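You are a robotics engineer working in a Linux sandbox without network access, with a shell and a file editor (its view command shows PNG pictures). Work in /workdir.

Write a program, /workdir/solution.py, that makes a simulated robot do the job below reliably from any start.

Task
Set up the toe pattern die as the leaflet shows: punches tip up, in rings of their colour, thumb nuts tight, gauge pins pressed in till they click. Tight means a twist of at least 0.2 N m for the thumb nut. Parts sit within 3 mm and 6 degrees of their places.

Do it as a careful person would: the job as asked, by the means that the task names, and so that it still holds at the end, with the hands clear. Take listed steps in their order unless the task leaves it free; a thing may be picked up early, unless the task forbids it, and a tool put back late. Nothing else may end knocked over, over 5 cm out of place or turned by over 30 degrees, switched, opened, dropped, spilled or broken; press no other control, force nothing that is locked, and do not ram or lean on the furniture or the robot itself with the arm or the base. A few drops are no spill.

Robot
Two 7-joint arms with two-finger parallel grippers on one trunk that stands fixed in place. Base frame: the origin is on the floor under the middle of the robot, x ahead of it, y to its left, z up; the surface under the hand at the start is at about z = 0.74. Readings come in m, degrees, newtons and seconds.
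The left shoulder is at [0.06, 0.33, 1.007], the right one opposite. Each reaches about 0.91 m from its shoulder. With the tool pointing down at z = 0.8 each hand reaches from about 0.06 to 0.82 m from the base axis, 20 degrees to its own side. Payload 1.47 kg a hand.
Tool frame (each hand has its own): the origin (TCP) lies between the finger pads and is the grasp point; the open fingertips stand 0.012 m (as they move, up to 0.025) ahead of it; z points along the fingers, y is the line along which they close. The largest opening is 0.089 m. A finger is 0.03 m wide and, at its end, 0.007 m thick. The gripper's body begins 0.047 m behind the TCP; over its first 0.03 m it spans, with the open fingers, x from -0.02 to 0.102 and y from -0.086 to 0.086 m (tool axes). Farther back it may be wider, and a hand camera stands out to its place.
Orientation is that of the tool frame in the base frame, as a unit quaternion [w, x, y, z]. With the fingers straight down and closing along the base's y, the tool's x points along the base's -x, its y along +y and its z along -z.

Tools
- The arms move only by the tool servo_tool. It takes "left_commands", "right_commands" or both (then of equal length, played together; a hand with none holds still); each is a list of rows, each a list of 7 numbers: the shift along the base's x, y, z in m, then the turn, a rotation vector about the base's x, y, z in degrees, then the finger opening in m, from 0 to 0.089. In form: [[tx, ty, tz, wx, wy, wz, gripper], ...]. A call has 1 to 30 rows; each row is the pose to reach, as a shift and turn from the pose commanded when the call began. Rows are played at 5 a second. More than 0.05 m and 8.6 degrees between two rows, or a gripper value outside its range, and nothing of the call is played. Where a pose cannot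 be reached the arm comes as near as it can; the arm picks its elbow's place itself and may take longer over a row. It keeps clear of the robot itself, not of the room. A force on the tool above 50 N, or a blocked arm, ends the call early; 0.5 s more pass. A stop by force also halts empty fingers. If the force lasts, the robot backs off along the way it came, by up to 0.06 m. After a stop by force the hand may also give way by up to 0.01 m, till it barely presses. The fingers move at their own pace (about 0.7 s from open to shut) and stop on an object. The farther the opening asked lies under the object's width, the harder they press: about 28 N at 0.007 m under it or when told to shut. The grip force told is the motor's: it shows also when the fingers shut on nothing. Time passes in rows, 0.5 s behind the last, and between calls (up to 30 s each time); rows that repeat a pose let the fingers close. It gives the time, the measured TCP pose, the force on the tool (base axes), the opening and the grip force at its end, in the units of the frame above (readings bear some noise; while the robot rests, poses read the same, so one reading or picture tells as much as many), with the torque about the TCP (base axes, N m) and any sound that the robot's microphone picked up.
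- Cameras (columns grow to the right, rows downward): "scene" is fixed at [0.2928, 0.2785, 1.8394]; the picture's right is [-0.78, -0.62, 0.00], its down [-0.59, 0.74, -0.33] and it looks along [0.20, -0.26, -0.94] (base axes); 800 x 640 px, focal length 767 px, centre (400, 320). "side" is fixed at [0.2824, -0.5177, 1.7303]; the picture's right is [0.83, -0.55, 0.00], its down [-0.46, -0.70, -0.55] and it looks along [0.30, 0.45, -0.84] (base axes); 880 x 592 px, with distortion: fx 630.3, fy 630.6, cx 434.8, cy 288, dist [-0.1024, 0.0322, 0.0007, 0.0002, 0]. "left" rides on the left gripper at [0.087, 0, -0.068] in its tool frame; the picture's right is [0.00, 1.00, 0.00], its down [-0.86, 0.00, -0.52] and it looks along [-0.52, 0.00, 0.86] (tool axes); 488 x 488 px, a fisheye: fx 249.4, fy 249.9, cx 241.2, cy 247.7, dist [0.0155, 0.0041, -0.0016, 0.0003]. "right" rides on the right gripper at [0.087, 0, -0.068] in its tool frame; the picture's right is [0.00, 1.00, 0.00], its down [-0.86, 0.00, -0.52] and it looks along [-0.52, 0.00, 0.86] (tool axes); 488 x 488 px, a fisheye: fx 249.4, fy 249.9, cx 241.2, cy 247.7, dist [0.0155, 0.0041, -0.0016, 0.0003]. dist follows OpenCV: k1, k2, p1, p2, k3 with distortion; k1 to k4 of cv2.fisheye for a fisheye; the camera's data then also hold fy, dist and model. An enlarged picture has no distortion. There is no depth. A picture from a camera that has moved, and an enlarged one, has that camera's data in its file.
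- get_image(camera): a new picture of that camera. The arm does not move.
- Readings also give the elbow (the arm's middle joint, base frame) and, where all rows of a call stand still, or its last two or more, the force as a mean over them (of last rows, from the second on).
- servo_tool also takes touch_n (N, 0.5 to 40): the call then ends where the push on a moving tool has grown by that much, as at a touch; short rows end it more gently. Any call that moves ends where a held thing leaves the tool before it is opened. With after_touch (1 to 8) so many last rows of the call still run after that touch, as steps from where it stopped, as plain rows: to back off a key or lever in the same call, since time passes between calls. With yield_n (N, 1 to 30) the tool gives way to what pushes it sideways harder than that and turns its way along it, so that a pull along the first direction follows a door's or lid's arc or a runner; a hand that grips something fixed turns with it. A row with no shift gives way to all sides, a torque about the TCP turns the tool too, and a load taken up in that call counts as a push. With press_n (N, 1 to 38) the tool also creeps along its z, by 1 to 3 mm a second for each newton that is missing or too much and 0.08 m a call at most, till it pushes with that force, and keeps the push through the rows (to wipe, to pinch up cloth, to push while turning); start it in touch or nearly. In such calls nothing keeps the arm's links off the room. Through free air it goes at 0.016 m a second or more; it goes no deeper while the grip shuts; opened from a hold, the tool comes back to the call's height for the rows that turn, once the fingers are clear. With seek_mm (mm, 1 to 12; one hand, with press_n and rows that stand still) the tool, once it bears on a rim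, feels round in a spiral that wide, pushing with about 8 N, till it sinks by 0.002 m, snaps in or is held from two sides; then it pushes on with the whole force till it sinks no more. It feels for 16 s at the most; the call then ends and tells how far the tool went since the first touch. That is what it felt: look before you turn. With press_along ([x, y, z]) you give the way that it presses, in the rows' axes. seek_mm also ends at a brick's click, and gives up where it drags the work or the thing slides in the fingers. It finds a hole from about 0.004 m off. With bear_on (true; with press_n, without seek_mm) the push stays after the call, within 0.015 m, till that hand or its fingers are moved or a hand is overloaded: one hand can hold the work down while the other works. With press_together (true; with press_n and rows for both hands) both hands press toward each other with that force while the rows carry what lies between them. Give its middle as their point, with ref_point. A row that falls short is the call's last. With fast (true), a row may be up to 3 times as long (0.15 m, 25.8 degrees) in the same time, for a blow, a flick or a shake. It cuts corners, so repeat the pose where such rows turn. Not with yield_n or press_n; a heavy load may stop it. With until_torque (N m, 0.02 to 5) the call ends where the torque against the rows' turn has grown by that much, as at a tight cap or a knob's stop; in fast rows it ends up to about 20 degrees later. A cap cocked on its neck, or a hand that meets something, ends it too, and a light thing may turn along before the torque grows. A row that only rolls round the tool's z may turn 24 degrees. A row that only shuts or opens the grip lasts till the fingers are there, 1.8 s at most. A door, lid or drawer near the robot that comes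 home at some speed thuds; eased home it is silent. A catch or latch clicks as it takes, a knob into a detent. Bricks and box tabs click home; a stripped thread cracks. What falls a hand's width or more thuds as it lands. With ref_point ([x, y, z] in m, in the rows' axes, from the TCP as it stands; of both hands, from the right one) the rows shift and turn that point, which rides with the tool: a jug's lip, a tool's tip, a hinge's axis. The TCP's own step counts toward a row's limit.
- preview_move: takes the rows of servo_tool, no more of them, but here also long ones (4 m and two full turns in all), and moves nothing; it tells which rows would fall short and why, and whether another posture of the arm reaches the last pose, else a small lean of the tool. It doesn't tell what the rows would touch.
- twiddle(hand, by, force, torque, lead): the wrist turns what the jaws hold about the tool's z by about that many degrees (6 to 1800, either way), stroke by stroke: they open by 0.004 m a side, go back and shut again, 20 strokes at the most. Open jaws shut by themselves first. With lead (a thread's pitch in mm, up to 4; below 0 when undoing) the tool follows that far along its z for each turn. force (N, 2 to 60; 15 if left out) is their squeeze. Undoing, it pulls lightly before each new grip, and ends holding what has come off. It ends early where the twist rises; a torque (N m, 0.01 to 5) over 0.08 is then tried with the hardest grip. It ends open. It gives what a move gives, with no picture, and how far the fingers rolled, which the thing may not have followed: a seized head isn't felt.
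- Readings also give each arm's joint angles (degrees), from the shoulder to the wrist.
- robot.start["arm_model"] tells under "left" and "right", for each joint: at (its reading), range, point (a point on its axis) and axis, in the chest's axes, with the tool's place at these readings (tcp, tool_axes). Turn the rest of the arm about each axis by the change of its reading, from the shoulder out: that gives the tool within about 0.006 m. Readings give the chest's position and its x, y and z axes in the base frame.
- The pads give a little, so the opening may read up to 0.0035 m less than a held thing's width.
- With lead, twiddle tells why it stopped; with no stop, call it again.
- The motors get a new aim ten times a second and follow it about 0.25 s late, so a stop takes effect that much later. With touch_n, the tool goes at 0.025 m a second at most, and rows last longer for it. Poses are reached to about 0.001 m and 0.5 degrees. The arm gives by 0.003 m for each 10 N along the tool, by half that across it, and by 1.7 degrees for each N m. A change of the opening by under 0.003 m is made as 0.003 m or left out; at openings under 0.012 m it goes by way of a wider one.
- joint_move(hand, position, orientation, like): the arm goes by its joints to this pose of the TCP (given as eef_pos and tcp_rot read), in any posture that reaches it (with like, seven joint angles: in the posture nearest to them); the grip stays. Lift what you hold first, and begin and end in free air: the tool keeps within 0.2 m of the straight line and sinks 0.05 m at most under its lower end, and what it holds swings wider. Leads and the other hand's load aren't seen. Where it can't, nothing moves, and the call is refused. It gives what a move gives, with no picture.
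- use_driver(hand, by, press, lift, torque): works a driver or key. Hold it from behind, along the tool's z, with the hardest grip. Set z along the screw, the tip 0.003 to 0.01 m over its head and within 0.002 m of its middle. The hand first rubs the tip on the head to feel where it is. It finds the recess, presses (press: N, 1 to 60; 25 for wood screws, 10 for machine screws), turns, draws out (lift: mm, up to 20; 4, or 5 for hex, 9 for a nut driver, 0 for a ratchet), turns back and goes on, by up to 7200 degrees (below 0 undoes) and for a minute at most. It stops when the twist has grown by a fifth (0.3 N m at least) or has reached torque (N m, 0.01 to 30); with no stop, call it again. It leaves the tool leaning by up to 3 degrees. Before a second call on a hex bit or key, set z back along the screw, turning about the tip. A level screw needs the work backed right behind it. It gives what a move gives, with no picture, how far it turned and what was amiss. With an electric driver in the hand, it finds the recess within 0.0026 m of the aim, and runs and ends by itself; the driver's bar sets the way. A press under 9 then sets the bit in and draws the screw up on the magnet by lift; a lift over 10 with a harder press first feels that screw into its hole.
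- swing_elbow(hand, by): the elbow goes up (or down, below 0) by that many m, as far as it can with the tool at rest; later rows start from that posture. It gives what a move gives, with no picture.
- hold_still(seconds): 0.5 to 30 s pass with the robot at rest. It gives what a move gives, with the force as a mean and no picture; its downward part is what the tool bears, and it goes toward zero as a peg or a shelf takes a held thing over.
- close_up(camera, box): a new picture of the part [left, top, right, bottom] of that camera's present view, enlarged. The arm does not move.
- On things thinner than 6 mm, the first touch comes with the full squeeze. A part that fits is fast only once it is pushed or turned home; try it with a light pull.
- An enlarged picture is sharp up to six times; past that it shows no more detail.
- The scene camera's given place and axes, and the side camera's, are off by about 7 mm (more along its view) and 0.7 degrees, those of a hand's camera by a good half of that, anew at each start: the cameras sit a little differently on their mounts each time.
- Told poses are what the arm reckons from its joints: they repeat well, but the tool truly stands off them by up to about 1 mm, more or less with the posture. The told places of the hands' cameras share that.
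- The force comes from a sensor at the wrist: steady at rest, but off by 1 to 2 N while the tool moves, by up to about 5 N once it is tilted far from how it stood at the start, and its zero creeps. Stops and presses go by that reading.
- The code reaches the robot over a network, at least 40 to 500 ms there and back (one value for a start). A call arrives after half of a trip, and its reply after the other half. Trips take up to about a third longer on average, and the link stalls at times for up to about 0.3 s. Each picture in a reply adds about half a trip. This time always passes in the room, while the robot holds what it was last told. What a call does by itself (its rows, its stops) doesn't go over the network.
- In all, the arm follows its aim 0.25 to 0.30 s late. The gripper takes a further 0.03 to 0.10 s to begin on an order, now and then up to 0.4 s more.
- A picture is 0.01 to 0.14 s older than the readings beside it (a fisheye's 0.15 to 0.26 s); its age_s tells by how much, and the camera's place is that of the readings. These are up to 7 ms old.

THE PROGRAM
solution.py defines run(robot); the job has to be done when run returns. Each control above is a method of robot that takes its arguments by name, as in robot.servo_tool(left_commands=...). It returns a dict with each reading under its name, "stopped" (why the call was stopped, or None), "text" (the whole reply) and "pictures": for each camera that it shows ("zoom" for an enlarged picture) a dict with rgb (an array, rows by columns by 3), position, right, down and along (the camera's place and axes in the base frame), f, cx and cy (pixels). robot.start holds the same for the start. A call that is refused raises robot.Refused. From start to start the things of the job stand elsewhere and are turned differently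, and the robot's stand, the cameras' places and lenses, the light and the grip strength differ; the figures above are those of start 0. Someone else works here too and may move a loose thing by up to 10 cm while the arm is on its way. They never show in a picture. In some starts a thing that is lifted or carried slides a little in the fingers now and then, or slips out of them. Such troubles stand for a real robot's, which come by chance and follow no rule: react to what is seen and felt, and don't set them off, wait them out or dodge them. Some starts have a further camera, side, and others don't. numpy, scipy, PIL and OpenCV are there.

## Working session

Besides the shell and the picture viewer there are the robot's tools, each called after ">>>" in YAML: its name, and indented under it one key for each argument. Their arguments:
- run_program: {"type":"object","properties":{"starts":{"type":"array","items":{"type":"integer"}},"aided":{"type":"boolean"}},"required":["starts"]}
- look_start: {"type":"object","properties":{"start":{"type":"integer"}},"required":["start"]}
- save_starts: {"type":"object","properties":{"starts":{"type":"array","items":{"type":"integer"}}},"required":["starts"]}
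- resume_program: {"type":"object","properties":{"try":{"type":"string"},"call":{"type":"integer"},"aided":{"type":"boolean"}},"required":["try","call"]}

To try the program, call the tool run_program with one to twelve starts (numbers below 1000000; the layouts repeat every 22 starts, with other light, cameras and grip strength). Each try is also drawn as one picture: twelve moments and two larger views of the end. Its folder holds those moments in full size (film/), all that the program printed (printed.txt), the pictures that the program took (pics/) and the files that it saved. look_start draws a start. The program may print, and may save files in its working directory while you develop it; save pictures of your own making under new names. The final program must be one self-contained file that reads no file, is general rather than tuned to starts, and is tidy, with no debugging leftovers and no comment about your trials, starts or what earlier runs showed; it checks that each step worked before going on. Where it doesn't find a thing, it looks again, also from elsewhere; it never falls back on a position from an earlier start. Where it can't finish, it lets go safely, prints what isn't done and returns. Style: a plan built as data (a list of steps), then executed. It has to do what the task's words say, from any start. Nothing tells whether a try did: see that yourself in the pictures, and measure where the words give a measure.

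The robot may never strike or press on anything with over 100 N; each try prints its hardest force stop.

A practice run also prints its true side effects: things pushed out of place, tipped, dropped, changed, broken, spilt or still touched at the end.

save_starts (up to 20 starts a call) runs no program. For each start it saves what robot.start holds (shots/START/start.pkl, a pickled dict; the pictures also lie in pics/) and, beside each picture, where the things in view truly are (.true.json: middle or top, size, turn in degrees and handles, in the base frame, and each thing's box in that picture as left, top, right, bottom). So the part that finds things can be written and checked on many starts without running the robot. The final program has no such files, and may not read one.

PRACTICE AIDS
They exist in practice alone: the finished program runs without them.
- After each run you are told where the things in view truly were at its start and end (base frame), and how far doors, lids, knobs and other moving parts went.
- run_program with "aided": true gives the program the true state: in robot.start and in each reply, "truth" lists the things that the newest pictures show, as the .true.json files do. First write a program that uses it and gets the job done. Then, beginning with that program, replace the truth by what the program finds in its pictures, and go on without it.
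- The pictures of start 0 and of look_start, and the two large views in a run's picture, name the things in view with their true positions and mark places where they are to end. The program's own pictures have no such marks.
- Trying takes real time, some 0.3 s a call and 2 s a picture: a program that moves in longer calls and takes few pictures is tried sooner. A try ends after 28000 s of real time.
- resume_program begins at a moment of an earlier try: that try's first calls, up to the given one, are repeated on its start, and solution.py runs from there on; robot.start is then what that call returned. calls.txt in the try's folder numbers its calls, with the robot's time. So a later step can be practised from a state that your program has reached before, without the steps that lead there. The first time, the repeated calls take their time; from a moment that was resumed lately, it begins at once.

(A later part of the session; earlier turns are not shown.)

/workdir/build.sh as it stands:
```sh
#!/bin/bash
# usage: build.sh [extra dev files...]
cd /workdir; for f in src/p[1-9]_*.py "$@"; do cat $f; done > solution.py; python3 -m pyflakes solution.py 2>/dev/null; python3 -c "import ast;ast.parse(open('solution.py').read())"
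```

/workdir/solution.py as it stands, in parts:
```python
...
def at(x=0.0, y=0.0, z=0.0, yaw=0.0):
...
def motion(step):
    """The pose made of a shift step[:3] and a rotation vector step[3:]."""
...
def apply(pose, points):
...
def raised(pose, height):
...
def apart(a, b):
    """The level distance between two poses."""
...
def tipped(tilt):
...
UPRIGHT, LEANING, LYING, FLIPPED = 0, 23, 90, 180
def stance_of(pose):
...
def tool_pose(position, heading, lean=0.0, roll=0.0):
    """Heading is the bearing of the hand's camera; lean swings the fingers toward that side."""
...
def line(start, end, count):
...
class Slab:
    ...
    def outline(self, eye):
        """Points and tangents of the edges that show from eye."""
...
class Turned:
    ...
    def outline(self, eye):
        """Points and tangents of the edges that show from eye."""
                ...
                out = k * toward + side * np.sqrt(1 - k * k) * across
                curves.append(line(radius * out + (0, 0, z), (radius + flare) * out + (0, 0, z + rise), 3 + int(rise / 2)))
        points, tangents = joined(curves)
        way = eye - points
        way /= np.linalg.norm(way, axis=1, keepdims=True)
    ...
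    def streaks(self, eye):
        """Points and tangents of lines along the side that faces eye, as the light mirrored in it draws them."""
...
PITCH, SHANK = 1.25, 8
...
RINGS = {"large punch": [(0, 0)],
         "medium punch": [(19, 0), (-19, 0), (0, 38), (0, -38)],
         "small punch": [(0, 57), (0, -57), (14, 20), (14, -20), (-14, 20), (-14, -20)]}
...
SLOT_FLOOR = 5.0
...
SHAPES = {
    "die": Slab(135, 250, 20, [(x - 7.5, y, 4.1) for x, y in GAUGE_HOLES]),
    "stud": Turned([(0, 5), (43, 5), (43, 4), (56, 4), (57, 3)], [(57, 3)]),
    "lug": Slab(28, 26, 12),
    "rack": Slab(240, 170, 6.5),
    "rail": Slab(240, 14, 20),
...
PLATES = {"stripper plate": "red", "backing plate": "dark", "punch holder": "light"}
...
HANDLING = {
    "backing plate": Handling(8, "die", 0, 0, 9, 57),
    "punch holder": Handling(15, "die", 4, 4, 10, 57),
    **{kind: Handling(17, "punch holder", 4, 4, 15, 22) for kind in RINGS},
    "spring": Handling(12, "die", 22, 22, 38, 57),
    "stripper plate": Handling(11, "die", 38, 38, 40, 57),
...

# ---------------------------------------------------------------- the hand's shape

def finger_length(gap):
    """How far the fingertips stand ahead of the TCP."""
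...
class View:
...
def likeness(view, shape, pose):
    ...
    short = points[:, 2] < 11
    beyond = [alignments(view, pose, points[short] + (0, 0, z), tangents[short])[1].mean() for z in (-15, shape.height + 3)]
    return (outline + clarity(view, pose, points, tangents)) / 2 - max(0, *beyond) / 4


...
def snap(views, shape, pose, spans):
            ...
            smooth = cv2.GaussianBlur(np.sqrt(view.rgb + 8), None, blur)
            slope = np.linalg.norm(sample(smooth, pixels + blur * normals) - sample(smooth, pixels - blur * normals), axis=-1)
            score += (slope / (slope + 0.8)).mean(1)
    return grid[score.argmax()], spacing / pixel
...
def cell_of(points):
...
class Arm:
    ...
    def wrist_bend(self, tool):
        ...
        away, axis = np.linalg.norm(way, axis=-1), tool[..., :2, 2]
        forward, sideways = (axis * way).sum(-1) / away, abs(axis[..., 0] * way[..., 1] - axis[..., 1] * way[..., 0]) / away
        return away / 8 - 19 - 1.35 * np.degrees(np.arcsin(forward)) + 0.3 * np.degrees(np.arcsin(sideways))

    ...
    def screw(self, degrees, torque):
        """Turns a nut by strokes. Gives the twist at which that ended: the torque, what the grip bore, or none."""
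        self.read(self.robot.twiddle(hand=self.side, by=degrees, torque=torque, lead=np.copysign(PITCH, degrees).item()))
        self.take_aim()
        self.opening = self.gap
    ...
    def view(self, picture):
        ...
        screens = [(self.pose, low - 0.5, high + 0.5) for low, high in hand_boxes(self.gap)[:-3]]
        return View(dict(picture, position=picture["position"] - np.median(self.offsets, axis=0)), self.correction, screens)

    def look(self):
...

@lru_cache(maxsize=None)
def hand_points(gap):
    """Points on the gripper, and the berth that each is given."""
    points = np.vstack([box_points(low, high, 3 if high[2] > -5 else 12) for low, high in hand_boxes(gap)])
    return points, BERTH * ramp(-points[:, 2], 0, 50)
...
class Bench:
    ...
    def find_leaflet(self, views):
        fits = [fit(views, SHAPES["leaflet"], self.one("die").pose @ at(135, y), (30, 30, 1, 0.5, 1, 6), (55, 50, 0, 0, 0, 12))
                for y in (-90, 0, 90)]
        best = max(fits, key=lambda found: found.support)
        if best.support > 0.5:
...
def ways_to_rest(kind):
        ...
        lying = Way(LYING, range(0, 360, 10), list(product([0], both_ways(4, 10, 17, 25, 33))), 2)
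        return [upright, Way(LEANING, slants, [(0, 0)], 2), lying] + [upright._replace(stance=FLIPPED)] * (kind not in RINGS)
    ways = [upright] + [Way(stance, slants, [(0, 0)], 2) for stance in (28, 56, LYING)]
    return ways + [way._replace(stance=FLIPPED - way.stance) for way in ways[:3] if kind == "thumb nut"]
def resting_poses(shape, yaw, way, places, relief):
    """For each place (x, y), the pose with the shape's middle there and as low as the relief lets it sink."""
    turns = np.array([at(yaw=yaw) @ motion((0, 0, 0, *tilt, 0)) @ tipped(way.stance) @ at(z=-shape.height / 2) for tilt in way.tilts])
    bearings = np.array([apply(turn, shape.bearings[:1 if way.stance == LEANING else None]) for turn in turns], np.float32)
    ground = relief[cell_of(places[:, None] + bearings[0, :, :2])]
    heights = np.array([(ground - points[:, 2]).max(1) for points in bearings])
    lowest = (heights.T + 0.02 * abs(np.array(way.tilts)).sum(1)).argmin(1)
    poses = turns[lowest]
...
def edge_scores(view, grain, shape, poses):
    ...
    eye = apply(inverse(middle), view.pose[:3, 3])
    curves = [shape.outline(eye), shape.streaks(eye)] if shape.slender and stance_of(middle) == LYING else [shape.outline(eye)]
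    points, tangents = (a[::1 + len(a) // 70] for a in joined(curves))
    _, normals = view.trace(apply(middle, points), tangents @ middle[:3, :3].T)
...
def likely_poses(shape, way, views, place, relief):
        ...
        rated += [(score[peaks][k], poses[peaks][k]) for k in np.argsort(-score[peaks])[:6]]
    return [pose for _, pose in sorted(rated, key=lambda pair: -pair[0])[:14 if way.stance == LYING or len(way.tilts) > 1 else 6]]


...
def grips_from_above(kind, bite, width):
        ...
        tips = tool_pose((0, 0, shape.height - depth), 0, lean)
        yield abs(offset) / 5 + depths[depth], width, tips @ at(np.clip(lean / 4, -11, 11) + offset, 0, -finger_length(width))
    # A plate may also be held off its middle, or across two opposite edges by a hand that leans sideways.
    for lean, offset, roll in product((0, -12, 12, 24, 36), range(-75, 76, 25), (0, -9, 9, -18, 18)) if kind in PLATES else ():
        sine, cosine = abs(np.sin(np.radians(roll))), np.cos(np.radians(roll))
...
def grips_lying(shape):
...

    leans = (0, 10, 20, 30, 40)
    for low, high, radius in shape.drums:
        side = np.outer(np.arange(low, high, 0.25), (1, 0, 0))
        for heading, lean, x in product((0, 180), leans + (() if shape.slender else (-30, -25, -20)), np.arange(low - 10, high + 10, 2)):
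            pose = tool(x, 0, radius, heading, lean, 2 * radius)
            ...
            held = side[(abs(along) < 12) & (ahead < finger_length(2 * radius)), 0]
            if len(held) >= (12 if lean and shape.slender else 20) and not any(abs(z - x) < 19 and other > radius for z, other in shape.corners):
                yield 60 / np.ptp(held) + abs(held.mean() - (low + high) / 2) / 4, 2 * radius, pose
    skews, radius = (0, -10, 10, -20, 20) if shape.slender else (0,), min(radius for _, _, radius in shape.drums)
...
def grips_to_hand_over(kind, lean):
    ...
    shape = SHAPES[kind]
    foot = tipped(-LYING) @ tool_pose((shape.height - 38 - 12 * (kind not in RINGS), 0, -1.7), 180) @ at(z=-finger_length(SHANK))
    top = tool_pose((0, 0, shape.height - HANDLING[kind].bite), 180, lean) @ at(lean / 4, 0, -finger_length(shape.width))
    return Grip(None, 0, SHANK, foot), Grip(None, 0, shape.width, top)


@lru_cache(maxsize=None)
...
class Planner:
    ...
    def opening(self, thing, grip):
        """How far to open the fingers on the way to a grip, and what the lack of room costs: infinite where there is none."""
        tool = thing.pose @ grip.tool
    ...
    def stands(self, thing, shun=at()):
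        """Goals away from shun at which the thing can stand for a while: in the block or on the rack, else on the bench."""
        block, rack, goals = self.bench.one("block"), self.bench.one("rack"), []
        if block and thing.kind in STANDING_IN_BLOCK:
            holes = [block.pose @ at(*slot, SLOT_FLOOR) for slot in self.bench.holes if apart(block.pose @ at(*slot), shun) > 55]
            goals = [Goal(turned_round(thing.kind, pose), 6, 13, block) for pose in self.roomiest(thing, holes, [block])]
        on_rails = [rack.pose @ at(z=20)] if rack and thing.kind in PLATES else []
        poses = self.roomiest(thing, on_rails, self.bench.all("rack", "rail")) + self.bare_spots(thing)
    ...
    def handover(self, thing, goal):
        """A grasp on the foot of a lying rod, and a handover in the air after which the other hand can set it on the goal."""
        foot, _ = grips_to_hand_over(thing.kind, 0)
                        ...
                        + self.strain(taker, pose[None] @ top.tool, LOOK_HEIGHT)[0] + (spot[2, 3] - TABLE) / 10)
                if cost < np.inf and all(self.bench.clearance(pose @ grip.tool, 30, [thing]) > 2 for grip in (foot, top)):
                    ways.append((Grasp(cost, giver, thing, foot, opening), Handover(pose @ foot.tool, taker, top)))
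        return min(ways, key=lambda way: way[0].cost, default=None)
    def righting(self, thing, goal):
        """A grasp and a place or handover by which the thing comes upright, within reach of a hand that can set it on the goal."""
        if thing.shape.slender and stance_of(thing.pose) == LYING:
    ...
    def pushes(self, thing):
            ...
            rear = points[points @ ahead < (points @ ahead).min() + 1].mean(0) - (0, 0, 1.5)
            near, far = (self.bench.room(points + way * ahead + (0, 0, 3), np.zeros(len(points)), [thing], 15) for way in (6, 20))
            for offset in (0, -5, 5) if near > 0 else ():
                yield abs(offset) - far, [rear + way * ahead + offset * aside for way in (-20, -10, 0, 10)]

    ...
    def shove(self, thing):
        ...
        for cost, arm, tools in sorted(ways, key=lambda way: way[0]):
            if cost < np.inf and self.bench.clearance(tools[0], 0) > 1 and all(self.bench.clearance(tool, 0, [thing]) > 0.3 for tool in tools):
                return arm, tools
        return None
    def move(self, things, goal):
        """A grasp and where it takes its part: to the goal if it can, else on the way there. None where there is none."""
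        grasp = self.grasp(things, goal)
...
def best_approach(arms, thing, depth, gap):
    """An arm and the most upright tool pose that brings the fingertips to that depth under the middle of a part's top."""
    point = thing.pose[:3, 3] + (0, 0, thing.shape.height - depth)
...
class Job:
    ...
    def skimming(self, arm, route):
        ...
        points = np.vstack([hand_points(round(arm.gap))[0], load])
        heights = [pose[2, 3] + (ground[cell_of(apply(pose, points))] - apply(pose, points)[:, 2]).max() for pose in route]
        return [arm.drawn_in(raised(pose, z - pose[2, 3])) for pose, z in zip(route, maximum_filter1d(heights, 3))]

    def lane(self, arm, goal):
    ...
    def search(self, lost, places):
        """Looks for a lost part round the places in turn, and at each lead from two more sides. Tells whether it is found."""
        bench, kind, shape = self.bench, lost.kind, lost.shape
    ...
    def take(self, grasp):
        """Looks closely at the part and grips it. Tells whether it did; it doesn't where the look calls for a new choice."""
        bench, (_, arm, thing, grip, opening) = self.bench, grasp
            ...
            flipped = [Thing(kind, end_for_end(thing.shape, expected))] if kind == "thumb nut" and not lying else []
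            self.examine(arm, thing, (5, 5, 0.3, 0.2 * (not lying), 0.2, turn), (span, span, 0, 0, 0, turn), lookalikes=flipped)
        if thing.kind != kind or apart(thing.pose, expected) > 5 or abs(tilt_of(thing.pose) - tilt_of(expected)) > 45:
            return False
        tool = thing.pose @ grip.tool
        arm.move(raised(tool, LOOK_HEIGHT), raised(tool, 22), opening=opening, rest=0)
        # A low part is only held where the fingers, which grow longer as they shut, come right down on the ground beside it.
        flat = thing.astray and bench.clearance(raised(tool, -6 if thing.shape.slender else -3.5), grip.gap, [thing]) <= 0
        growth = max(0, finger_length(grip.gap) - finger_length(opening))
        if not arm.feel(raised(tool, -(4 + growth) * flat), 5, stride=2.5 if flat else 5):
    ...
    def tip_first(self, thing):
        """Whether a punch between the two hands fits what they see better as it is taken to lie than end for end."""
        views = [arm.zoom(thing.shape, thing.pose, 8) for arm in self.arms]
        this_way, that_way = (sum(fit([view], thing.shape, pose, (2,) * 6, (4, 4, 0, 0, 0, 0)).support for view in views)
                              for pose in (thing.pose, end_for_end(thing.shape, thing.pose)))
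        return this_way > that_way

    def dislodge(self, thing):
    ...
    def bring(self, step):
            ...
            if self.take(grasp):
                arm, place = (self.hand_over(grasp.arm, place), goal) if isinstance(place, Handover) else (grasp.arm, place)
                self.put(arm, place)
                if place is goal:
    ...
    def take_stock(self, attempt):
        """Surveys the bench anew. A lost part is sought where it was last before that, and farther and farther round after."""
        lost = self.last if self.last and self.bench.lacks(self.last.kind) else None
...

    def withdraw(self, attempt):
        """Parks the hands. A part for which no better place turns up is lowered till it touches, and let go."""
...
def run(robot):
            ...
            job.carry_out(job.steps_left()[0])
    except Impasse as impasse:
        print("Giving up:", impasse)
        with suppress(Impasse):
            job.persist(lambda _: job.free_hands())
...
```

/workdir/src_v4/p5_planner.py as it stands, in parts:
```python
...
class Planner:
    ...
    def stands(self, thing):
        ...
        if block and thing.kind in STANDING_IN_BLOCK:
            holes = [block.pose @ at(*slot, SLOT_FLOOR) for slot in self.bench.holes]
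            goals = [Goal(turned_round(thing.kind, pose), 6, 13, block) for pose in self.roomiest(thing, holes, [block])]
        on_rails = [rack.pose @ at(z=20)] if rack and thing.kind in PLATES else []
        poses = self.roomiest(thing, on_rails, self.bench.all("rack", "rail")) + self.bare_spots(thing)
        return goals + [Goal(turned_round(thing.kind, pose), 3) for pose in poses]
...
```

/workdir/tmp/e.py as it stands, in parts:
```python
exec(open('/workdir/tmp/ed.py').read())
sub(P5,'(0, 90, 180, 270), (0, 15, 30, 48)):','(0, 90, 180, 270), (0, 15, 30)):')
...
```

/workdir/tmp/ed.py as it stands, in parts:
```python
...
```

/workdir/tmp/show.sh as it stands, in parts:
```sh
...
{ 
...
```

```bash
cd /workdir; . tmp/show.sh; show 039_start3009 262 300 200
```

```text
  #262 t508 servo r 6 {'touch_n': 5} p[662.3, -284.8, 793.8] g20.0 F[-0.1, -0.5, 0.1] 
  #263 t510 servo r 3  p[662.2, -284.8, 793.6] g7.9 F[0.0, -0.4, 0.1] 
  #264 t511 servo r 3  p[661.7, -284.6, 815.3] g7.9 F[0.0, -0.4, -0.2] 
  #265 t518 servo r 30  p[711.9, -86.6, 879.2] g7.9 F[0.1, -0.1, -0.2] 
  #266 t520 servo r 7  p[716.5, -68.2, 852.4] g7.9 F[0.1, -0.4, 0.0] 
  #267 close_up 'right', 'box': [182, 224, 308, 384]}
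    f0267_151_small_punch sup 0.72/133 at [716.36, -67.74, 803.23] yaw -90.40 d [-0.08, -0.33, -0.95, 0.2, -0.37, 0.0]
  #268 close_up 'right', 'box': [177, 166, 312, 385]}
    f0268_152_punch_holder sup 0.94/125 at [717.83, -11.73, 764.2] yaw -0.20 d [1.1, -0.33, 0.2, -0.13, -0.06, 0.17]
  -- let_down target [717.64, -68.73, 764.32] drop 0.0 att [-90.3, -0.3, 0.1] hold [0.54, 0.4, 48.22, 179.96, -0.14, -0.69]
  #269 t522 servo r 5 {'touch_n': 6} p[717.8, -68.4, 834.4] g7.9 F[0.1, -0.3, -0.1] 
  #270 t524 servo r 3  p[717.7, -68.5, 833.5] g7.9 F[0.1, -0.3, -0.2] 
  #271 t527 servo r 10 {'touch_n': 5} p[717.7, -68.7, 812.7] g7.9 F[0.2, -0.3, 0.0] 
  #272 t528 servo r 3  p[717.8, -68.7, 812.7] g12.8 F[0.1, -0.3, 0.1] 
  #273 t530 servo r 4  p[718.1, -68.3, 858.1] g12.8 F[0.0, -0.1, 0.2] 
  #274 close_up 'right', 'box': [195, 193, 295, 319]}
    f0274_153_small_punch sup 0.87/131 at [717.84, -68.46, 764.6] yaw -90.20 d [-0.26, 0.2, 0.28, 0.07, 0.04, -0.0]
==== state 09 at call 274, real 496 s, cpu 30 s
  -- choose small punch at [668.6, -324.4, 745.4] right att [-6.0, 15.0, -0.0] gap 8/20 cost 14.9  cpu 0.3
  #275 t531 servo r 1  p[715.6, -69.3, 873.5] g12.8 F[0.1, -0.1, 0.5] 
  #276 t535 servo r 16  p[670.6, -324.5, 840.2] g19.6 F[0.1, -0.4, 0.1] 
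  #277 close_up 'right', 'box': [30, 68, 422, 371]}
    f0277_154_block sup 0.92/135 at [708.02, -317.87, 740.2] yaw 9.52 d [-0.08, -0.02, -0.18, -0.04, 0.06, 0.02]
  #278 close_up 'right', 'box': [215, 242, 270, 319]}
    f0278_155_small_punch sup 0.93/138 at [668.82, -324.35, 745.15] yaw 9.52 d [0.26, 0.09, -0.05, 0.02, -0.09, 0.0]
    f0278_156_large_punch sup 0.36/129 at [671.12, -324.45, 745.1] yaw 9.52 d [2.52, -0.39, -0.1, -0.18, 0.04, 0.0]
    f0278_157_medium_punch sup 0.55/136 at [670.12, -324.38, 745.1] yaw 9.52 d [1.54, -0.15, -0.1, 0.03, 0.03, 0.0]
  #279 t537 servo r 2  p[671.2, -323.9, 817.7] g19.6 F[0.0, -0.5, 0.4] 
  #280 t539 servo r 6 {'touch_n': 5} p[670.6, -324.0, 794.6] g19.6 F[0.0, -0.4, 0.3] 
  #281 t541 servo r 3  p[670.6, -324.0, 794.7] g7.9 F[0.1, -0.3, 0.4] 
  #282 t542 servo r 3  p[670.6, -324.2, 816.9] g7.9 F[0.2, -0.3, 0.1] 
  #283 t549 servo r 30  p[706.1, -133.0, 842.0] g7.9 F[0.0, -0.5, -0.1] 
  #284 t554 servo r 23  p[732.1, 9.2, 853.3] g7.9 F[0.2, -0.3, 0.0] 
  #285 close_up 'right', 'box': [185, 249, 305, 391]}
    f0285_158_small_punch sup 0.59/136 at [734.08, 9.81, 812.33] yaw 29.46 d [3.93, -0.44, 8.58, 0.35, -6.34, 0.0]
  #286 close_up 'right', 'box': [105, 186, 389, 387]}
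    f0286_159_punch_holder sup 0.96/251 at [717.61, -11.6, 764.24] yaw -0.19 d [0.88, -0.2, 0.24, 0.07, 0.06, 0.18]
  -- let_down target [731.68, 8.35, 764.25] drop 5.5 att [29.9, 8.7, -0.3] hold [-8.63, 0.44, 40.1, -176.5, 23.08, -13.46]
  #287 t557 servo r 7 {'touch_n': 6} p[733.7, 9.5, 831.4] g7.9 F[0.1, -0.8, 1.0] ["stopped in row 7 (right hand): the force on the tool changed by as much as was asked; the commanded pose now lies on 
>> Setback: something is in the way of the small punch
  #288 t559 servo r 7  p[726.2, 5.4, 876.5] g7.9 F[0.1, -0.4, 0.0] 
  #289 t566 servo r 30  p[692.4, -190.4, 803.0] g7.9 F[0.0, -0.7, 0.0] 
  #290 t571 servo r 21  p[670.9, -322.8, 821.4] g7.9 F[0.2, -0.4, 0.1] 
  #291 close_up 'right', 'box': [182, 245, 313, 404]}
    f0291_160_small_punch sup 0.73/134 at [664.08, -326.65, 773.01] yaw 24.67 d [-5.26, 0.04, -7.46, -0.5, 7.21, -0.0]
  #292 close_up 'right', 'box': [84, 65, 443, 338]}
    f0292_161_block sup 0.99/119 at [708.09, -317.65, 740.2] yaw 9.51 d [0.11, 0.21, -0.0, 0.02, 0.06, -0.01]
  -- let_down target [668.65, -324.26, 745.24] drop 3.0 att [24.5, 15.9, 0.2] hold [-14.96, 0.35, 46.67, -174.87, 22.96, -24.56]
  #293 t573 servo r 3 {'touch_n': 6} p[669.9, -323.5, 810.5] g7.9 F[0.1, -0.4, -0.1] 
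  #294 t574 servo r 3  p[669.9, -323.5, 809.4] g7.9 F[0.2, -0.4, 0.0] 
  #295 t576 servo r 7 {'touch_n': 5} p[670.5, -323.6, 797.2] g7.9 F[0.2, -0.3, 0.1] 
  #296 t578 servo r 3  p[670.5, -323.7, 797.3] g12.8 F[0.1, -0.3, 0.2] 
  #297 t579 servo r 4  p[670.2, -323.4, 841.7] g12.8 F[0.1, -0.4, 0.2] 
  #298 close_up 'right', 'box': [193, 228, 291, 342]}
    f0298_162_small_punch sup 0.89/140 at [668.32, -324.44, 744.7] yaw 39.51 d [-0.36, 0.07, -0.54, 0.03, -0.18, 0.0]
  #299 t581 servo l 3  p[490.0, 258.7, 1040.3] g88.7 F[0.6, 0.0, 1.1] 
  #300 t582 servo r 1  p[669.6, -323.7, 874.5] g12.8 F[-0.1, -0.6, -0.1] 
```

```bash
cd /workdir; . tmp/show.sh; show 039_start3007 395 425 200
```

```text
  #395 t810 servo r 2  p[720.7, -173.7, 873.3] g44.8 F[-0.5, 0.2, 0.6] 
  #396 t814 servo r 12  p[718.4, -181.2, 812.7] g44.8 F[0.8, -0.6, 2.1] 
  #397 close_up 'right', 'box': [170, 237, 317, 382]}
    f0397_193_thumb_nut sup 0.72/147 at [725.26, -169.54, 757.27] yaw 180.00 d [-0.08, 0.35, 0.45, -0.02, 0.05, 0.0]
    f0397_194_thumb_nut sup 0.54/110 at [725.3, -169.53, 739.49] yaw -0.00 d [-0.03, -0.32, -0.23, 0.05, -0.04, -0.0]
  #398 t816 servo r 2  p[717.8, -181.5, 789.1] g44.8 F[0.9, -0.5, 2.2] 
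  #399 t819 servo r 12 {'touch_n': 5} p[718.3, -181.6, 765.8] g44.8 F[0.5, -0.8, 2.6] ["stopped in row 12 (right hand): the force on the tool changed by as much as was asked; the commanded pose now li
  #400 t820 servo r 1  p[718.3, -181.5, 767.6] g44.8 F[0.9, -0.3, 2.2] 
  #401 t822 servo r 3  p[718.3, -181.6, 767.4] g27.3 F[0.7, -0.6, 2.2] 
  #402 t823 servo r 3  p[718.2, -181.3, 789.4] g27.3 F[0.5, -0.7, 1.2] 
  #403 t830 servo r 30  p[556.1, -69.2, 794.7] g26.7 F[-0.2, -0.2, 0.1] 
  #404 t833 servo r 11  p[500.0, -29.7, 789.9] g26.7 F[0.4, -0.6, 0.9] 
  -- let_down target [500.0, -19.72, 754.3] drop 3.0 att [-89.8, -35.0, 0.1] hold [-0.29, 0.01, 17.22, -28.69, -49.76, 55.28]
  #405 t835 servo r 5 {'touch_n': 6} p[500.0, -29.7, 771.8] g26.7 F[0.5, -0.5, 1.0] 
  #406 t836 servo r 3  p[499.9, -29.7, 770.9] g26.7 F[0.2, -0.3, 1.2] 
  #407 t838 servo r 3 {'touch_n': 5} p[500.3, -29.8, 769.1] g26.7 F[0.1, -0.7, 2.0] ["stopped in row 3 (right hand): the force on the tool changed by as much as was asked; the commanded pose now lies 
  #408 t839 servo r 3  p[500.2, -29.8, 769.1] g35.1 F[0.0, -0.4, 1.7] 
  #409 t841 servo r 4  p[500.3, -29.9, 814.0] g35.1 F[0.3, -0.3, 1.5] 
  -- choose thumb nut at [500.0, -19.7, 754.3] right att [90.0, -20.0, 0.0] gap 29/45 cost 35.6 STOPOVER ([500.0, -11.0, 740.0], 0) cpu 0.5
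  #410 t843 servo r 2  p[499.5, -29.6, 874.6] g35.1 F[0.1, -0.6, 1.5] 
  #411 t848 servo r 20  p[500.3, -0.7, 875.0] g44.0 F[-0.8, 0.3, -0.2] 
  #412 t850 servo r 9  p[500.8, 7.1, 817.3] g44.0 F[-0.9, 0.7, -0.4] 
  #413 close_up 'right', 'box': [173, 173, 310, 306]}
    f0413_195_thumb_nut sup 0.12/127 at [495.93, -14.52, 754.34] yaw 86.19 d [-0.04, 4.07, 5.2, 3.81, -0.01, -0.0]
  #414 t852 servo r 2  p[499.9, 7.5, 873.6] g44.0 F[-1.1, 0.4, -0.4] 
  #415 t855 servo r 8  p[488.6, 3.0, 874.2] g44.0 F[-1.0, 0.8, -0.3] 
  #416 close_up 'right', 'box': [182, 118, 303, 250]}
    f0416_196_thumb_nut sup 0.20/139 at [492.69, -17.19, 754.24] yaw 84.19 d [0.06, 7.31, 2.53, 5.81, 0.01, 0.0]
  #417 t860 servo r 14  p[511.4, 2.3, 874.2] g44.0 F[-0.9, 0.3, -0.3] 
  #418 close_up 'right', 'box': [181, 119, 302, 250]}
    f0418_197_thumb_nut sup 0.20/137 at [493.2, -19.59, 754.29] yaw 85.95 d [0.01, 6.8, 0.13, 4.05, 0.03, 0.0]
>> Setback: the thumb nut is not where it should be
  #419 t862 servo r 3  p[511.5, 2.6, 874.4] g49.1 F[-0.7, 0.5, -0.1] 
  #420 t864 servo l 3  p[489.9, 259.4, 1039.7] g88.8 F[-0.3, 0.4, 0.3] 
  #421 t867 servo r 13  p[500.1, -10.8, 900.5] g88.8 F[-0.8, 0.5, 0.1] 
  #422 close_up 'right', 'box': [131, 114, 331, 295]}
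  #423 t873 servo r 20  p[500.6, -10.3, 900.4] g88.8 F[-1.0, 0.5, 0.4] 
  #424 t875 servo r 6  p[499.9, -10.6, 899.7] g88.8 F[-0.5, 0.4, 0.1] 
  #425 close_up 'right', 'box': [132, 114, 332, 295]}
  -- sighting thumb nut 0.48 at [489.5, -11.4, 754.4] tilt 90 yaw 90
  -- sighting thumb nut 0.33 at [490.7, -7.8, 757.3] tilt 151 yaw 141
  -- sighting thumb nut 0.33 at [487.7, -5.8, 751.7] tilt 24 yaw -2
```

```bash
cd /workdir; cp -r src src_v9; awk 'length>120 {print FILENAME":"FNR": "length}' src/p[1-9]_*.py; ./build.sh; python3 - <<'E'
import ast,re
s=open('/workdir/solution.py').read()
t=ast.parse(s)
names=[n.name for n in ast.walk(t) if isinstance(n,(ast.FunctionDef,ast.ClassDef))]
for n in t.body:
    if isinstance(n,ast.Assign):
        for tg in n.targets:
            names+= [x.id for x in ast.walk(tg) if isinstance(x,ast.Name)]
for n in sorted(set(names)):
    if len(re.findall(r'\b'+n+r'\b',s))<2: print('unused',n)
attrs=set(re.findall(r'self\.(\w+)',s))
for a in sorted(attrs):
    if len(re.findall(r'\.'+a+r'\b',s))<2 and ('def '+a) not in s: print('attr',a)
print(len(s.splitlines()), len(s))
E
python3 -m pycodestyle --max-line-length=120 solution.py 2>&1 | grep -v E501 | head
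```

```text
src/p1_geometry.py:184: 123
src/p2_vision.py:174: 124
src/p2_vision.py:206: 126
src/p3_arm.py:128: 124
src/p3_arm.py:241: 121
src/p3_arm.py:288: 124
src/p4_bench.py:173: 127
src/p4_search.py:20: 125
src/p4_search.py:27: 134
src/p4_search.py:28: 123
src/p4_search.py:41: 127
src/p4_search.py:67: 130
src/p5_planner.py:38: 126
src/p5_planner.py:40: 127
src/p5_planner.py:56: 137
src/p5_planner.py:60: 145
src/p5_planner.py:72: 129
src/p5_planner.py:73: 121
src/p5_planner.py:134: 126
src/p5_planner.py:183: 124
src/p5_planner.py:186: 129
src/p5_planner.py:187: 121
src/p5_planner.py:210: 126
src/p5_planner.py:221: 122
src/p5_planner.py:226: 131
src/p5_planner.py:266: 130
src/p5_planner.py:294: 143
src/p5_planner.py:299: 122
src/p5_planner.py:308: 122
src/p6_job.py:31: 123
src/p6_job.py:151: 126
src/p6_job.py:191: 125
src/p6_job.py:204: 128
src/p6_job.py:209: 125
src/p6_job.py:210: 122
src/p6_job.py:253: 121
src/p6_job.py:387: 124
src/p6_job.py:442: 127
attr ATTEMPTS
attr CAMERA
attr TAPS
2150 111320
python3.13: No module named pycodestyle
```

```bash
cd /workdir; cp solution.py tmp/sol_before_wrap.py; cat > tmp/wrap.py <<'E'
exec(open('/workdir/tmp/ed.py').read())
sub(P1,'''                curves.append(line(radius * out + (0, 0, z), (radius + flare) * out + (0, 0, z + rise), 3 + int(rise / 2)))
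''','''                curves.append(line(radius * out + (0, 0, z), (radius + flare) * out + (0, 0, z + rise),
                                   3 + int(rise / 2)))
''')
sub(P1,'''
# ---------------------------------------------------------------- the hand's shape''','''

# ---------------------------------------------------------------- the hand's shape''')
sub(P2,'''    beyond = [alignments(view, pose, points[short] + (0, 0, z), tangents[short])[1].mean() for z in (-15, shape.height + 3)]
''','''    beyond = [alignments(view, pose, points[short] + (0, 0, z), tangents[short])[1].mean()
              for z in (-15, shape.height + 3)]
''')
sub(P2,'''            slope = np.linalg.norm(sample(smooth, pixels + blur * normals) - sample(smooth, pixels - blur * normals), axis=-1)
''','''            sides = [sample(smooth, pixels + side * blur * normals) for side in (1, -1)]
            slope = np.linalg.norm(sides[0] - sides[1], axis=-1)
''')
sub(P3,'''        forward, sideways = (axis * way).sum(-1) / away, abs(axis[..., 0] * way[..., 1] - axis[..., 1] * way[..., 0]) / away
''','''        forward = (axis * way).sum(-1) / away
        sideways = abs(axis[..., 0] * way[..., 1] - axis[..., 1] * way[..., 0]) / away
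''')
sub(P3,'''        self.read(self.robot.twiddle(hand=self.side, by=degrees, torque=torque, lead=np.copysign(PITCH, degrees).item()))
''','''        self.read(self.robot.twiddle(hand=self.side, by=degrees, torque=torque, lead=PITCH))
''')
sub(P3,'''        return View(dict(picture, position=picture["position"] - np.median(self.offsets, axis=0)), self.correction, screens)
''','''        position = picture["position"] - np.median(self.offsets, axis=0)
        return View(dict(picture, position=position), self.correction, screens)
''')
sub(P4,'''        fits = [fit(views, SHAPES["leaflet"], self.one("die").pose @ at(135, y), (30, 30, 1, 0.5, 1, 6), (55, 50, 0, 0, 0, 12))
                for y in (-90, 0, 90)]
''','''        guesses = [self.one("die").pose @ at(135, y) for y in (-90, 0, 90)]
        fits = [fit(views, SHAPES["leaflet"], guess, (30, 30, 1, 0.5, 1, 6), (55, 50, 0, 0, 0, 12))
                for guess in guesses]
''')
sub(PS,'''        return [upright, Way(LEANING, slants, [(0, 0)], 2), lying] + [upright._replace(stance=FLIPPED)] * (kind not in RINGS)
''','''        ways = [upright, Way(LEANING, slants, [(0, 0)], 2), lying]
        return ways if kind in RINGS else ways + [upright._replace(stance=FLIPPED)]
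''')
sub(PS,'''    turns = np.array([at(yaw=yaw) @ motion((0, 0, 0, *tilt, 0)) @ tipped(way.stance) @ at(z=-shape.height / 2) for tilt in way.tilts])
    bearings = np.array([apply(turn, shape.bearings[:1 if way.stance == LEANING else None]) for turn in turns], np.float32)
''','''    turns = np.array([at(yaw=yaw) @ motion((0, 0, 0, *tilt, 0)) @ tipped(way.stance) @ at(z=-shape.height / 2)
                      for tilt in way.tilts])
    feet = shape.bearings[:1] if way.stance == LEANING else shape.bearings
    bearings = np.array([apply(turn, feet) for turn in turns], np.float32)
''')
sub(PS,'''    curves = [shape.outline(eye), shape.streaks(eye)] if shape.slender and stance_of(middle) == LYING else [shape.outline(eye)]
''','''    curves = [shape.outline(eye)]
    if shape.slender and stance_of(middle) == LYING:
        curves.append(shape.streaks(eye))
''')
sub(PS,'''    return [pose for _, pose in sorted(rated, key=lambda pair: -pair[0])[:14 if way.stance == LYING or len(way.tilts) > 1 else 6]]
''','''    count = 14 if way.stance == LYING or len(way.tilts) > 1 else 6
    return [pose for _, pose in sorted(rated, key=lambda pair: -pair[0])[:count]]
''')
sub(P5,'''        yield abs(offset) / 5 + depths[depth], width, tips @ at(np.clip(lean / 4, -11, 11) + offset, 0, -finger_length(width))
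''','''        yield (abs(offset) / 5 + depths[depth], width,
               tips @ at(np.clip(lean / 4, -11, 11) + offset, 0, -finger_length(width)))
    if kind not in PLATES:
        return
''')
sub(P5,'''range(-75, 76, 25), (0, -9, 9, -18, 18)) if kind in PLATES else ():''','''range(-75, 76, 25), (0, -9, 9, -18, 18)):''')
sub(P5,'''    leans = (0, 10, 20, 30, 40)
    for low, high, radius in shape.drums:''','''    leans = (0, 10, 20, 30, 40)
    side_leans = leans if shape.slender else (*leans, -30, -25, -20)
    for low, high, radius in shape.drums:''')
sub(P5,'''product((0, 180), leans + (() if shape.slender else (-30, -25, -20)), np.arange''','''product((0, 180), side_leans, np.arange''')
sub(P5,'''            if len(held) >= (12 if lean and shape.slender else 20) and not any(abs(z - x) < 19 and other > radius for z, other in shape.corners):
''','''            fouled = any(abs(z - x) < 19 and other > radius for z, other in shape.corners)
            if len(held) >= (12 if lean and shape.slender else 20) and not fouled:
''')
between(P5,'''    foot = tipped(-LYING) @ tool_pose((shape.height - 38''','''

@lru_cache(maxsize=None)
def grips(''','''    foot = tipped(-LYING) @ tool_pose((shape.height - 38 - 12 * (kind not in RINGS), 0, -1.7), 180)
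    top = tool_pose((0, 0, shape.height - HANDLING[kind].bite), 180, lean)
    return (Grip(None, 0, SHANK, foot @ at(z=-finger_length(SHANK))),
            Grip(None, 0, shape.width, top @ at(lean / 4, 0, -finger_length(shape.width))))
''')
sub(P5,'''"""How far to open the fingers on the way to a grip, and what the lack of room costs: infinite where there is none."""''','''"""How far to open the fingers on the way to a grip, and what the lack of room costs, up to infinity."""''')
sub(P5,'''"""Goals away from shun at which the thing can stand for a while: in the block or on the rack, else on the bench."""''','''"""Goals away from shun where the thing can stand a while: in the block or on the rack, else on the bench."""''')
sub(P5,'''            holes = [block.pose @ at(*slot, SLOT_FLOOR) for slot in self.bench.holes if apart(block.pose @ at(*slot), shun) > 55]
            goals = [Goal(turned_round(thing.kind, pose), 6, 13, block) for pose in self.roomiest(thing, holes, [block])]
''','''            holes = [block.pose @ at(*slot, SLOT_FLOOR) for slot in self.bench.holes]
            holes = self.roomiest(thing, [hole for hole in holes if apart(hole, shun) > 55], [block])
            goals = [Goal(turned_round(thing.kind, hole), 6, 13, block) for hole in holes]
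''')
sub(P5,'''"""A grasp on the foot of a lying rod, and a handover in the air after which the other hand can set it on the goal."""''','''"""A grasp on the foot of a lying rod, and a handover after which the other hand can set it on the goal."""''')
sub(P5,'''                    ways.append((Grasp(cost, giver, thing, foot, opening), Handover(pose @ foot.tool, taker, top)))''','''                    ways.append((Grasp(cost, giver, thing, foot, opening), Handover(pose @ foot.tool, taker, top)))''')
sub(P5,'''                if cost < np.inf and all(self.bench.clearance(pose @ grip.tool, 30, [thing]) > 2 for grip in (foot, top)):
''','''                rooms = (self.bench.clearance(pose @ grip.tool, 30, [thing]) for grip in (foot, top))
                if cost < np.inf and min(rooms) > 2:
''')
sub(P5,'''"""A grasp and a place or handover by which the thing comes upright, within reach of a hand that can set it on the goal."""''','''"""A grasp and a place or handover by which the thing comes upright, so that a hand can set it on the goal."""''')
sub(P5,'''            near, far = (self.bench.room(points + way * ahead + (0, 0, 3), np.zeros(len(points)), [thing], 15) for way in (6, 20))
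''','''            near, far = (self.bench.room(points + way * ahead + (0, 0, 3), np.zeros(len(points)), [thing], 15)
                         for way in (6, 20))
''')
sub(P5,'''            if cost < np.inf and self.bench.clearance(tools[0], 0) > 1 and all(self.bench.clearance(tool, 0, [thing]) > 0.3 for tool in tools):
''','''            if (cost < np.inf and self.bench.clearance(tools[0], 0) > 1
                    and all(self.bench.clearance(tool, 0, [thing]) > 0.3 for tool in tools)):
''')
sub(P5,'''"""A grasp and where it takes its part: to the goal if it can, else on the way there. None where there is none."""''','''"""A grasp and where it takes its part: to the goal if it can, else on the way there; or None."""''')
sub(P5,'''"""An arm and the most upright tool pose that brings the fingertips to that depth under the middle of a part's top."""''','''"""An arm and its most upright tool pose with the fingertips at that depth under the middle of a part's top."""''')
sub(P6,'''        heights = [pose[2, 3] + (ground[cell_of(apply(pose, points))] - apply(pose, points)[:, 2]).max() for pose in route]
''','''        heights = [pose[2, 3] + (ground[cell_of(apply(pose, points))] - apply(pose, points)[:, 2]).max()
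                   for pose in route]
''')
sub(P6,'''"""Looks for a lost part round the places in turn, and at each lead from two more sides. Tells whether it is found."""''','''"""Looks for a lost part round each place, and at each lead from two more sides. Tells whether it is found."""''')
sub(P6,'''"""Looks closely at the part and grips it. Tells whether it did; it doesn't where the look calls for a new choice."""''','''"""Looks closely at the part and grips it, unless the look calls for a new choice. Tells whether it did."""''')
sub(P6,'''            self.examine(arm, thing, (5, 5, 0.3, 0.2 * (not lying), 0.2, turn), (span, span, 0, 0, 0, turn), lookalikes=flipped)
''','''            self.examine(arm, thing, (5, 5, 0.3, 0.2 * (not lying), 0.2, turn), (span, span, 0, 0, 0, turn),
                         lookalikes=flipped)
''')
sub(P6,'''        # A low part is only held where the fingers, which grow longer as they shut, come right down on the ground beside it.
        flat = thing.astray and bench.clearance(raised(tool, -6 if thing.shape.slender else -3.5), grip.gap, [thing]) <= 0
''','''        # To hold a low part the fingers, which grow longer as they shut, must come right down on the ground beside it.
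        lower = raised(tool, -6 if thing.shape.slender else -3.5)
        flat = thing.astray and bench.clearance(lower, grip.gap, [thing]) <= 0
''')
sub(P6,'''"""Whether a punch between the two hands fits what they see better as it is taken to lie than end for end."""''','''"""Whether a punch between the two hands fits what they see better as it is taken to lie than end for end."""''')
sub(P6,'''        this_way, that_way = (sum(fit([view], thing.shape, pose, (2,) * 6, (4, 4, 0, 0, 0, 0)).support for view in views)
                              for pose in (thing.pose, end_for_end(thing.shape, thing.pose)))
        return this_way > that_way
''','''        supports = [sum(fit([view], thing.shape, pose, (2,) * 6, (4, 4, 0, 0, 0, 0)).support for view in views)
                    for pose in (thing.pose, end_for_end(thing.shape, thing.pose))]
        return supports[0] > supports[1]
''')
sub(P6,'''                arm, place = (self.hand_over(grasp.arm, place), goal) if isinstance(place, Handover) else (grasp.arm, place)
''','''                arm = grasp.arm
                if isinstance(place, Handover):
                    arm, place = self.hand_over(arm, place), goal
''')
sub(P6,'''"""Surveys the bench anew. A lost part is sought where it was last before that, and farther and farther round after."""''','''"""Surveys the bench anew. A lost part is sought where it was last before that, and all round after."""''')
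E
python3 tmp/wrap.py; grep -n "screw(" src/p*.py; awk 'length>120 {print FILENAME":"FNR": "length}' src/p[1-9]_*.py; ./build.sh; grep -n -B3 -A1 "^# -----" solution.py | head -90
```

```text
src/p3_arm.py:239:    def screw(self, degrees, torque):
src/p6_job.py:406:        if not any(arm.screw(1800, TWIST) >= TIGHT for _ in range(9)):
src/p2_vision.py:174: 124
src/p2_vision.py:206: 126
src/p3_arm.py:128: 124
src/p3_arm.py:241: 121
src/p3_arm.py:288: 124
src/p4_bench.py:173: 127
src/p4_search.py:20: 125
src/p4_search.py:27: 134
src/p4_search.py:28: 123
src/p4_search.py:41: 127
src/p4_search.py:67: 130
src/p5_planner.py:38: 126
src/p5_planner.py:40: 127
src/p5_planner.py:56: 137
src/p5_planner.py:60: 145
src/p5_planner.py:72: 129
src/p5_planner.py:73: 121
src/p5_planner.py:134: 126
src/p5_planner.py:183: 124
src/p5_planner.py:186: 129
src/p5_planner.py:187: 121
src/p5_planner.py:210: 126
src/p5_planner.py:221: 122
src/p5_planner.py:226: 131
src/p5_planner.py:266: 130
src/p5_planner.py:294: 143
src/p5_planner.py:299: 122
src/p5_planner.py:308: 122
src/p6_job.py:31: 123
src/p6_job.py:151: 126
src/p6_job.py:191: 125
src/p6_job.py:204: 128
src/p6_job.py:209: 125
src/p6_job.py:210: 122
src/p6_job.py:253: 121
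src/p6_job.py:387: 124
src/p6_job.py:442: 127
16-from scipy.spatial.transform import Rotation
17-
18-
19:# ---------------------------------------------------------------- poses
20-
--
93-    return Rotation.from_matrix(tool[:3, :3] * (1, -1, -1)).as_euler("ZYX", degrees=True) * (1, -1, 1)
94-
95-
96:# ---------------------------------------------------------------- shapes
97-
--
224-    return Turned([(0, 3.3), (0.8, 4), (33, 4), (38, tip), (40, tip)], [(40, tip), (40, tip - 0.45)])
225-
226-
227:# ---------------------------------------------------------------- the parts and the plan
228-
--
289-    *[Step("gauge pin", place, "press_home") for place in GAUGE_HOLES],
290-]
291-
292:# ---------------------------------------------------------------- the hand's shape
293-
--
326-    return grid[((grid == low) | (grid == high)).any(1)]
327-
328-
329:# ---------------------------------------------------------------- pictures
330-
--
564-    return motion(steps[:6]), guess @ motion(steps[6:]), sum(support > 0.7 for _, _, support in sightings)
565-
566-
567:# ---------------------------------------------------------------- finding things on the bench
568-
--
646-        return [place for _, place in sorted(found, key=lambda item: -item[0])]
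647-
648-
649:# ---------------------------------------------------------------- the arms
650-
--
948-        return self.view(reply["pictures"]["zoom"])
949-
950-
951:# ---------------------------------------------------------------- what is on the bench
952-
--
1247-
1248-
1249-
1250:# ---------------------------------------------------------------- finding a part that fell
1251-
--
1339-
1340-
1341-
1342:# ---------------------------------------------------------------- choosing how to hold and set a part
1343-
--
1654-            return arm, tools[arm]
1655-    raise Setback(f"the {thing.kind} is out of reach")
1656-
1657:# ---------------------------------------------------------------- the job
1658-Traceback (most recent call last):
  File "/workdir/tmp/wrap.py", line 6, in <module>
    sub(P1,'''
    ~~~^^^^^^^
    # ---------------------------------------------------------------- the hand's shape''','''
    ^^^^^^^^^^^^^^^^^^^^^^^^^^^^^^^^^^^^^^^^^^^^^^^^^^^^^^^^^^^^^^^^^^^^^^^^^^^^^^^^^^^^^^^^^^
    
    
    # ---------------------------------------------------------------- the hand's shape''')
    ^^^^^^^^^^^^^^^^^^^^^^^^^^^^^^^^^^^^^^^^^^^^^^^^^^^^^^^^^^^^^^^^^^^^^^^^^^^^^^^^^^^^^^^
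  File "<string>", line 2, in sub
AssertionError: ('/workdir/src/p1_geometry.py', "\n# ---------------------------------------------------------------- the hand's shape", 0)
```

```bash
cd /workdir; python3 - <<'E'
s=open('tmp/wrap.py').read()
a=s.index("sub(P1,"); b=s.index("sub(P2,")
open('tmp/wrap.py','w').write(s[:a]+s[b:])
E
python3 tmp/wrap.py; cat > build.sh <<'E'
#!/bin/bash
# usage: build.sh [extra dev files...]
cd /workdir; python3 - src/p[1-9]_*.py "$@" <<'P'
import sys, ast
text = "\n\n\n".join(open(f).read().strip("\n") for f in sys.argv[1:]) + "\n"
ast.parse(text); open("solution.py", "w").write(text)
P
python3 -m pyflakes solution.py 2>/dev/null; true
E
./build.sh; awk 'length>120 {print FILENAME":"FNR": "length": "$0}' src/p[1-9]_*.py; python3 -m pyflakes --version; cat tmp/plan_all.py | head -40
```

```text
exec(open('tmp/pl.py').read().split('def one')[0])
RUNS={}
for r in sorted(glob.glob('runs/0[23]*/state00.pkl')): RUNS[int(r.split('start')[1].split('/')[0])%22]=r.split('/')[1]
def one(k):
    job=world(RUNS[k],'00'); b=job.bench; out=[]; t0=time.time()
    for step in PLAN:
        goal=goal_of(job,step); r='NONE'
        for _ in range(4):
            things=b.loose(step.kind); mv=job.planner().move([t for t in things if t.astray] or things,goal) if things else None
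            if not mv: out.append('NONE:'+step.kind+str(len(things))); break
            g,pl=mv; th=g.thing; st=job.planner().setting(g.arm,th,inverse(g.grip.tool),g.grip.gap,pl)
            out.append(desc(g,pl,goal)+(f'/{st.drop:.0f}' if st and st.drop else '')+(f'({g.cost:.0f})' if g.cost>22 else ''))
            if b.in_block(th): b.holes.add(min(SLOTS, key=lambda slot: apart(b.one("block").pose @ at(*slot), th.pose)))
            th.pose,th.step,th.astray,th.doubt=pl.poses[0],pl.step,not pl.guide,0
            if pl is goal: th.pose=job.seat(step,HANDLING[step.kind].seat); break
    return f'{k} '+' '.join(out)+f' {time.time()-t0:.0f}s'
if __name__=='__main__':
    with Pool(2) as p: print('\n'.join(p.map(one,sorted(RUNS))))
python3.13: No module named pyflakes
```

```bash
cd /workdir; export OMP_NUM_THREADS=1; cat > tmp/lint.py <<'E'
import ast, builtins, symtable, sys, re
src=open('/workdir/solution.py').read(); top=symtable.symtable(src,'s','exec')
known={s.get_name() for s in top.get_symbols() if s.is_assigned() or s.is_imported() or s.is_namespace()}|set(dir(builtins))
def walk(t,path):
    for s in t.get_symbols():
        if s.is_global() and s.is_referenced() and s.get_name() not in known: print('undefined',path,s.get_name())
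    for c in t.get_children(): walk(c,path+[c.get_name()])
walk(top,[])
tree=ast.parse(src)
for f in ast.walk(tree):
    if isinstance(f,ast.FunctionDef):
        st={n.id for n in ast.walk(f) if isinstance(n,ast.Name) and isinstance(n.ctx,ast.Store)}|{a.arg for a in f.args.args+f.args.kwonlyargs}
        ld={n.id for n in ast.walk(f) if isinstance(n,ast.Name) and isinstance(n.ctx,ast.Load)}
        for n in st-ld-{'_','self'}: print('unused local',f.name,n)
for n in tree.body:
    if isinstance(n,(ast.Import,ast.ImportFrom)):
        for a in n.names:
            nm=a.asname or a.name
            if len(re.findall(r'\b'+nm+r'\b',src))<2: print('unused import',nm)
E
python3 tmp/lint.py; python3 - <<'E'
import numpy as np
def load(p):
    d={}; exec(open(p).read(),d); return d
a,b=load('tmp/sol_before_wrap.py'),load('solution.py')
for k in a['HANDLING']:
    for st in (0,90,180):
        ga,gb=a['grips'](k,st),b['grips'](k,st)
        assert len(ga)==len(gb) and all(x.style==y.style and x.cost==y.cost and np.allclose(x.tool,y.tool) for x,y in zip(ga,gb)),(k,st)
    assert str(a['ways_to_rest'](k))==str(b['ways_to_rest'](k))
for k in a['STANDING_IN_BLOCK']:
    for l in (0,14):
        assert all(np.allclose(x.tool,y.tool) for x,y in zip(a['grips_to_hand_over'](k,l),b['grips_to_hand_over'](k,l)))
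print('same')
E
grep -n '"green"\|"light"\|"dark"\|"wood"' solution.py | cut -c1-140
```

```text
unused local withdraw attempt
same
262:PLATES = {"stripper plate": "red", "backing plate": "dark", "punch holder": "light"}
265:COLOURS = {"spring": "yellow", "thumb nut": "yellow", "large punch": "yellow", "gauge pin": "green"}
594:            "wood": ramp(warm, 0.06, 0.12) * (1 - ramp(red, 0.2, 0.3)) * (1 - ramp(yellow, 0.16, 0.22)),
596:            "green": ramp(-red, 0.1, 0.2) * ramp(g - b, 0.0, 0.1),
597:            "dark": (1 - ramp(total, 1.6, 2.4)) * plain,
598:            "light": ramp(total, 1.5, 4.5) * plain}
616:        self.hue["light"][total == 0] = 0.5
631:            if hue == "light":
1816:                bench.find_slab("block", "wood", [TABLE], views, bench.free_cells("die", "rack"))
```

```bash
cd /workdir; python3 - <<'E'
exec(open('/workdir/tmp/ed.py').read())
sub(P6,'def withdraw(self, attempt):','def withdraw(self, _attempt):')
sub(P7,'''    except Impasse as impasse:
        print("Giving up:", impasse)
''','''    except Exception as trouble:  # Whatever ends the job early, the hands still let go safely.
        print("Giving up:", trouble)
''')
E
./build.sh; python3 tmp/lint.py; tail -22 solution.py; grep -n "print(\|open(\|#" solution.py | grep -v "# ------" | cut -c1-150
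```

```text
unused local withdraw _attempt
                arm.release()
        for arm in sorted(self.arms, key=lambda arm: arm.pose[2, 3]):
            self.park(arm)


def run(robot):
    job = Job(robot)
    try:
        job.persist(job.find_die)
        job.persist(job.survey)
        while job.steps_left():
            job.carry_out(job.steps_left()[0])
    except Exception as trouble:  # Whatever ends the job early, the hands still let go safely.
        print("Giving up:", trouble)
        with suppress(Impasse):
            job.persist(lambda _: job.free_hands())
    with suppress(Impasse):
        job.persist(job.withdraw)
    for step in job.steps_left():
        print(f"Not done: the {step.kind} at {step.place}")
    if not job.steps_left():
        print("The die is set up.")
267:# bite: how far below its top the fingertips take a part; guide: the thing that its place is measured from;
268:# the heights of its foot over the die: seat at the end, rest when let down, drop at most when let go,
269:# mouth where it starts to go in; push: the force with which it is pushed in before it is let go.
745:    # ---- where it can go
808:    # ---- moving
929:    # ---- looking
1048:    # ---- room
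1080:    # ---- looking
1186:            # A pin is top-heavy and may lean in its hole.
1259:# A way to rest: a stance at any of some yaws, the tilts that uneven ground may add, and how finely it is sought.
1354:# A goal is a place for a part: its resting poses there, all as good as each other; how high over them the part may
1355:# be let go and where it starts to go in; the thing that the place is measured from; the step that it completes.
1362:MAKESHIFT = 20  # Grips of this cost or more only serve to shift a part to where it can be taken better.
1391:    # A plate may also be held off its middle, or across two opposite edges by a hand that leans sideways.
1695:    # ---- getting about
1761:    # ---- looking
1865:    # ---- taking a part
1887:        # To hold a low part the fingers, which grow longer as they shut, must come right down on the ground beside it.
1898:            # Fingers that came down clear of a wall draw up to it, so as to get at both ends.
1950:    # ---- putting it down
1968:            # One view tells depth poorly, so a rod that has not clearly slid keeps its height.
2037:    # ---- the steps
2113:    # ---- setbacks
2138:                print("Setback:", setback)
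2168:    except Exception as trouble:  # Whatever ends the job early, the hands still let go safely.
2169:        print("Giving up:", trouble)
2175:        print(f"Not done: the {step.kind} at {step.place}")
2177:        print("The die is set up.")
```

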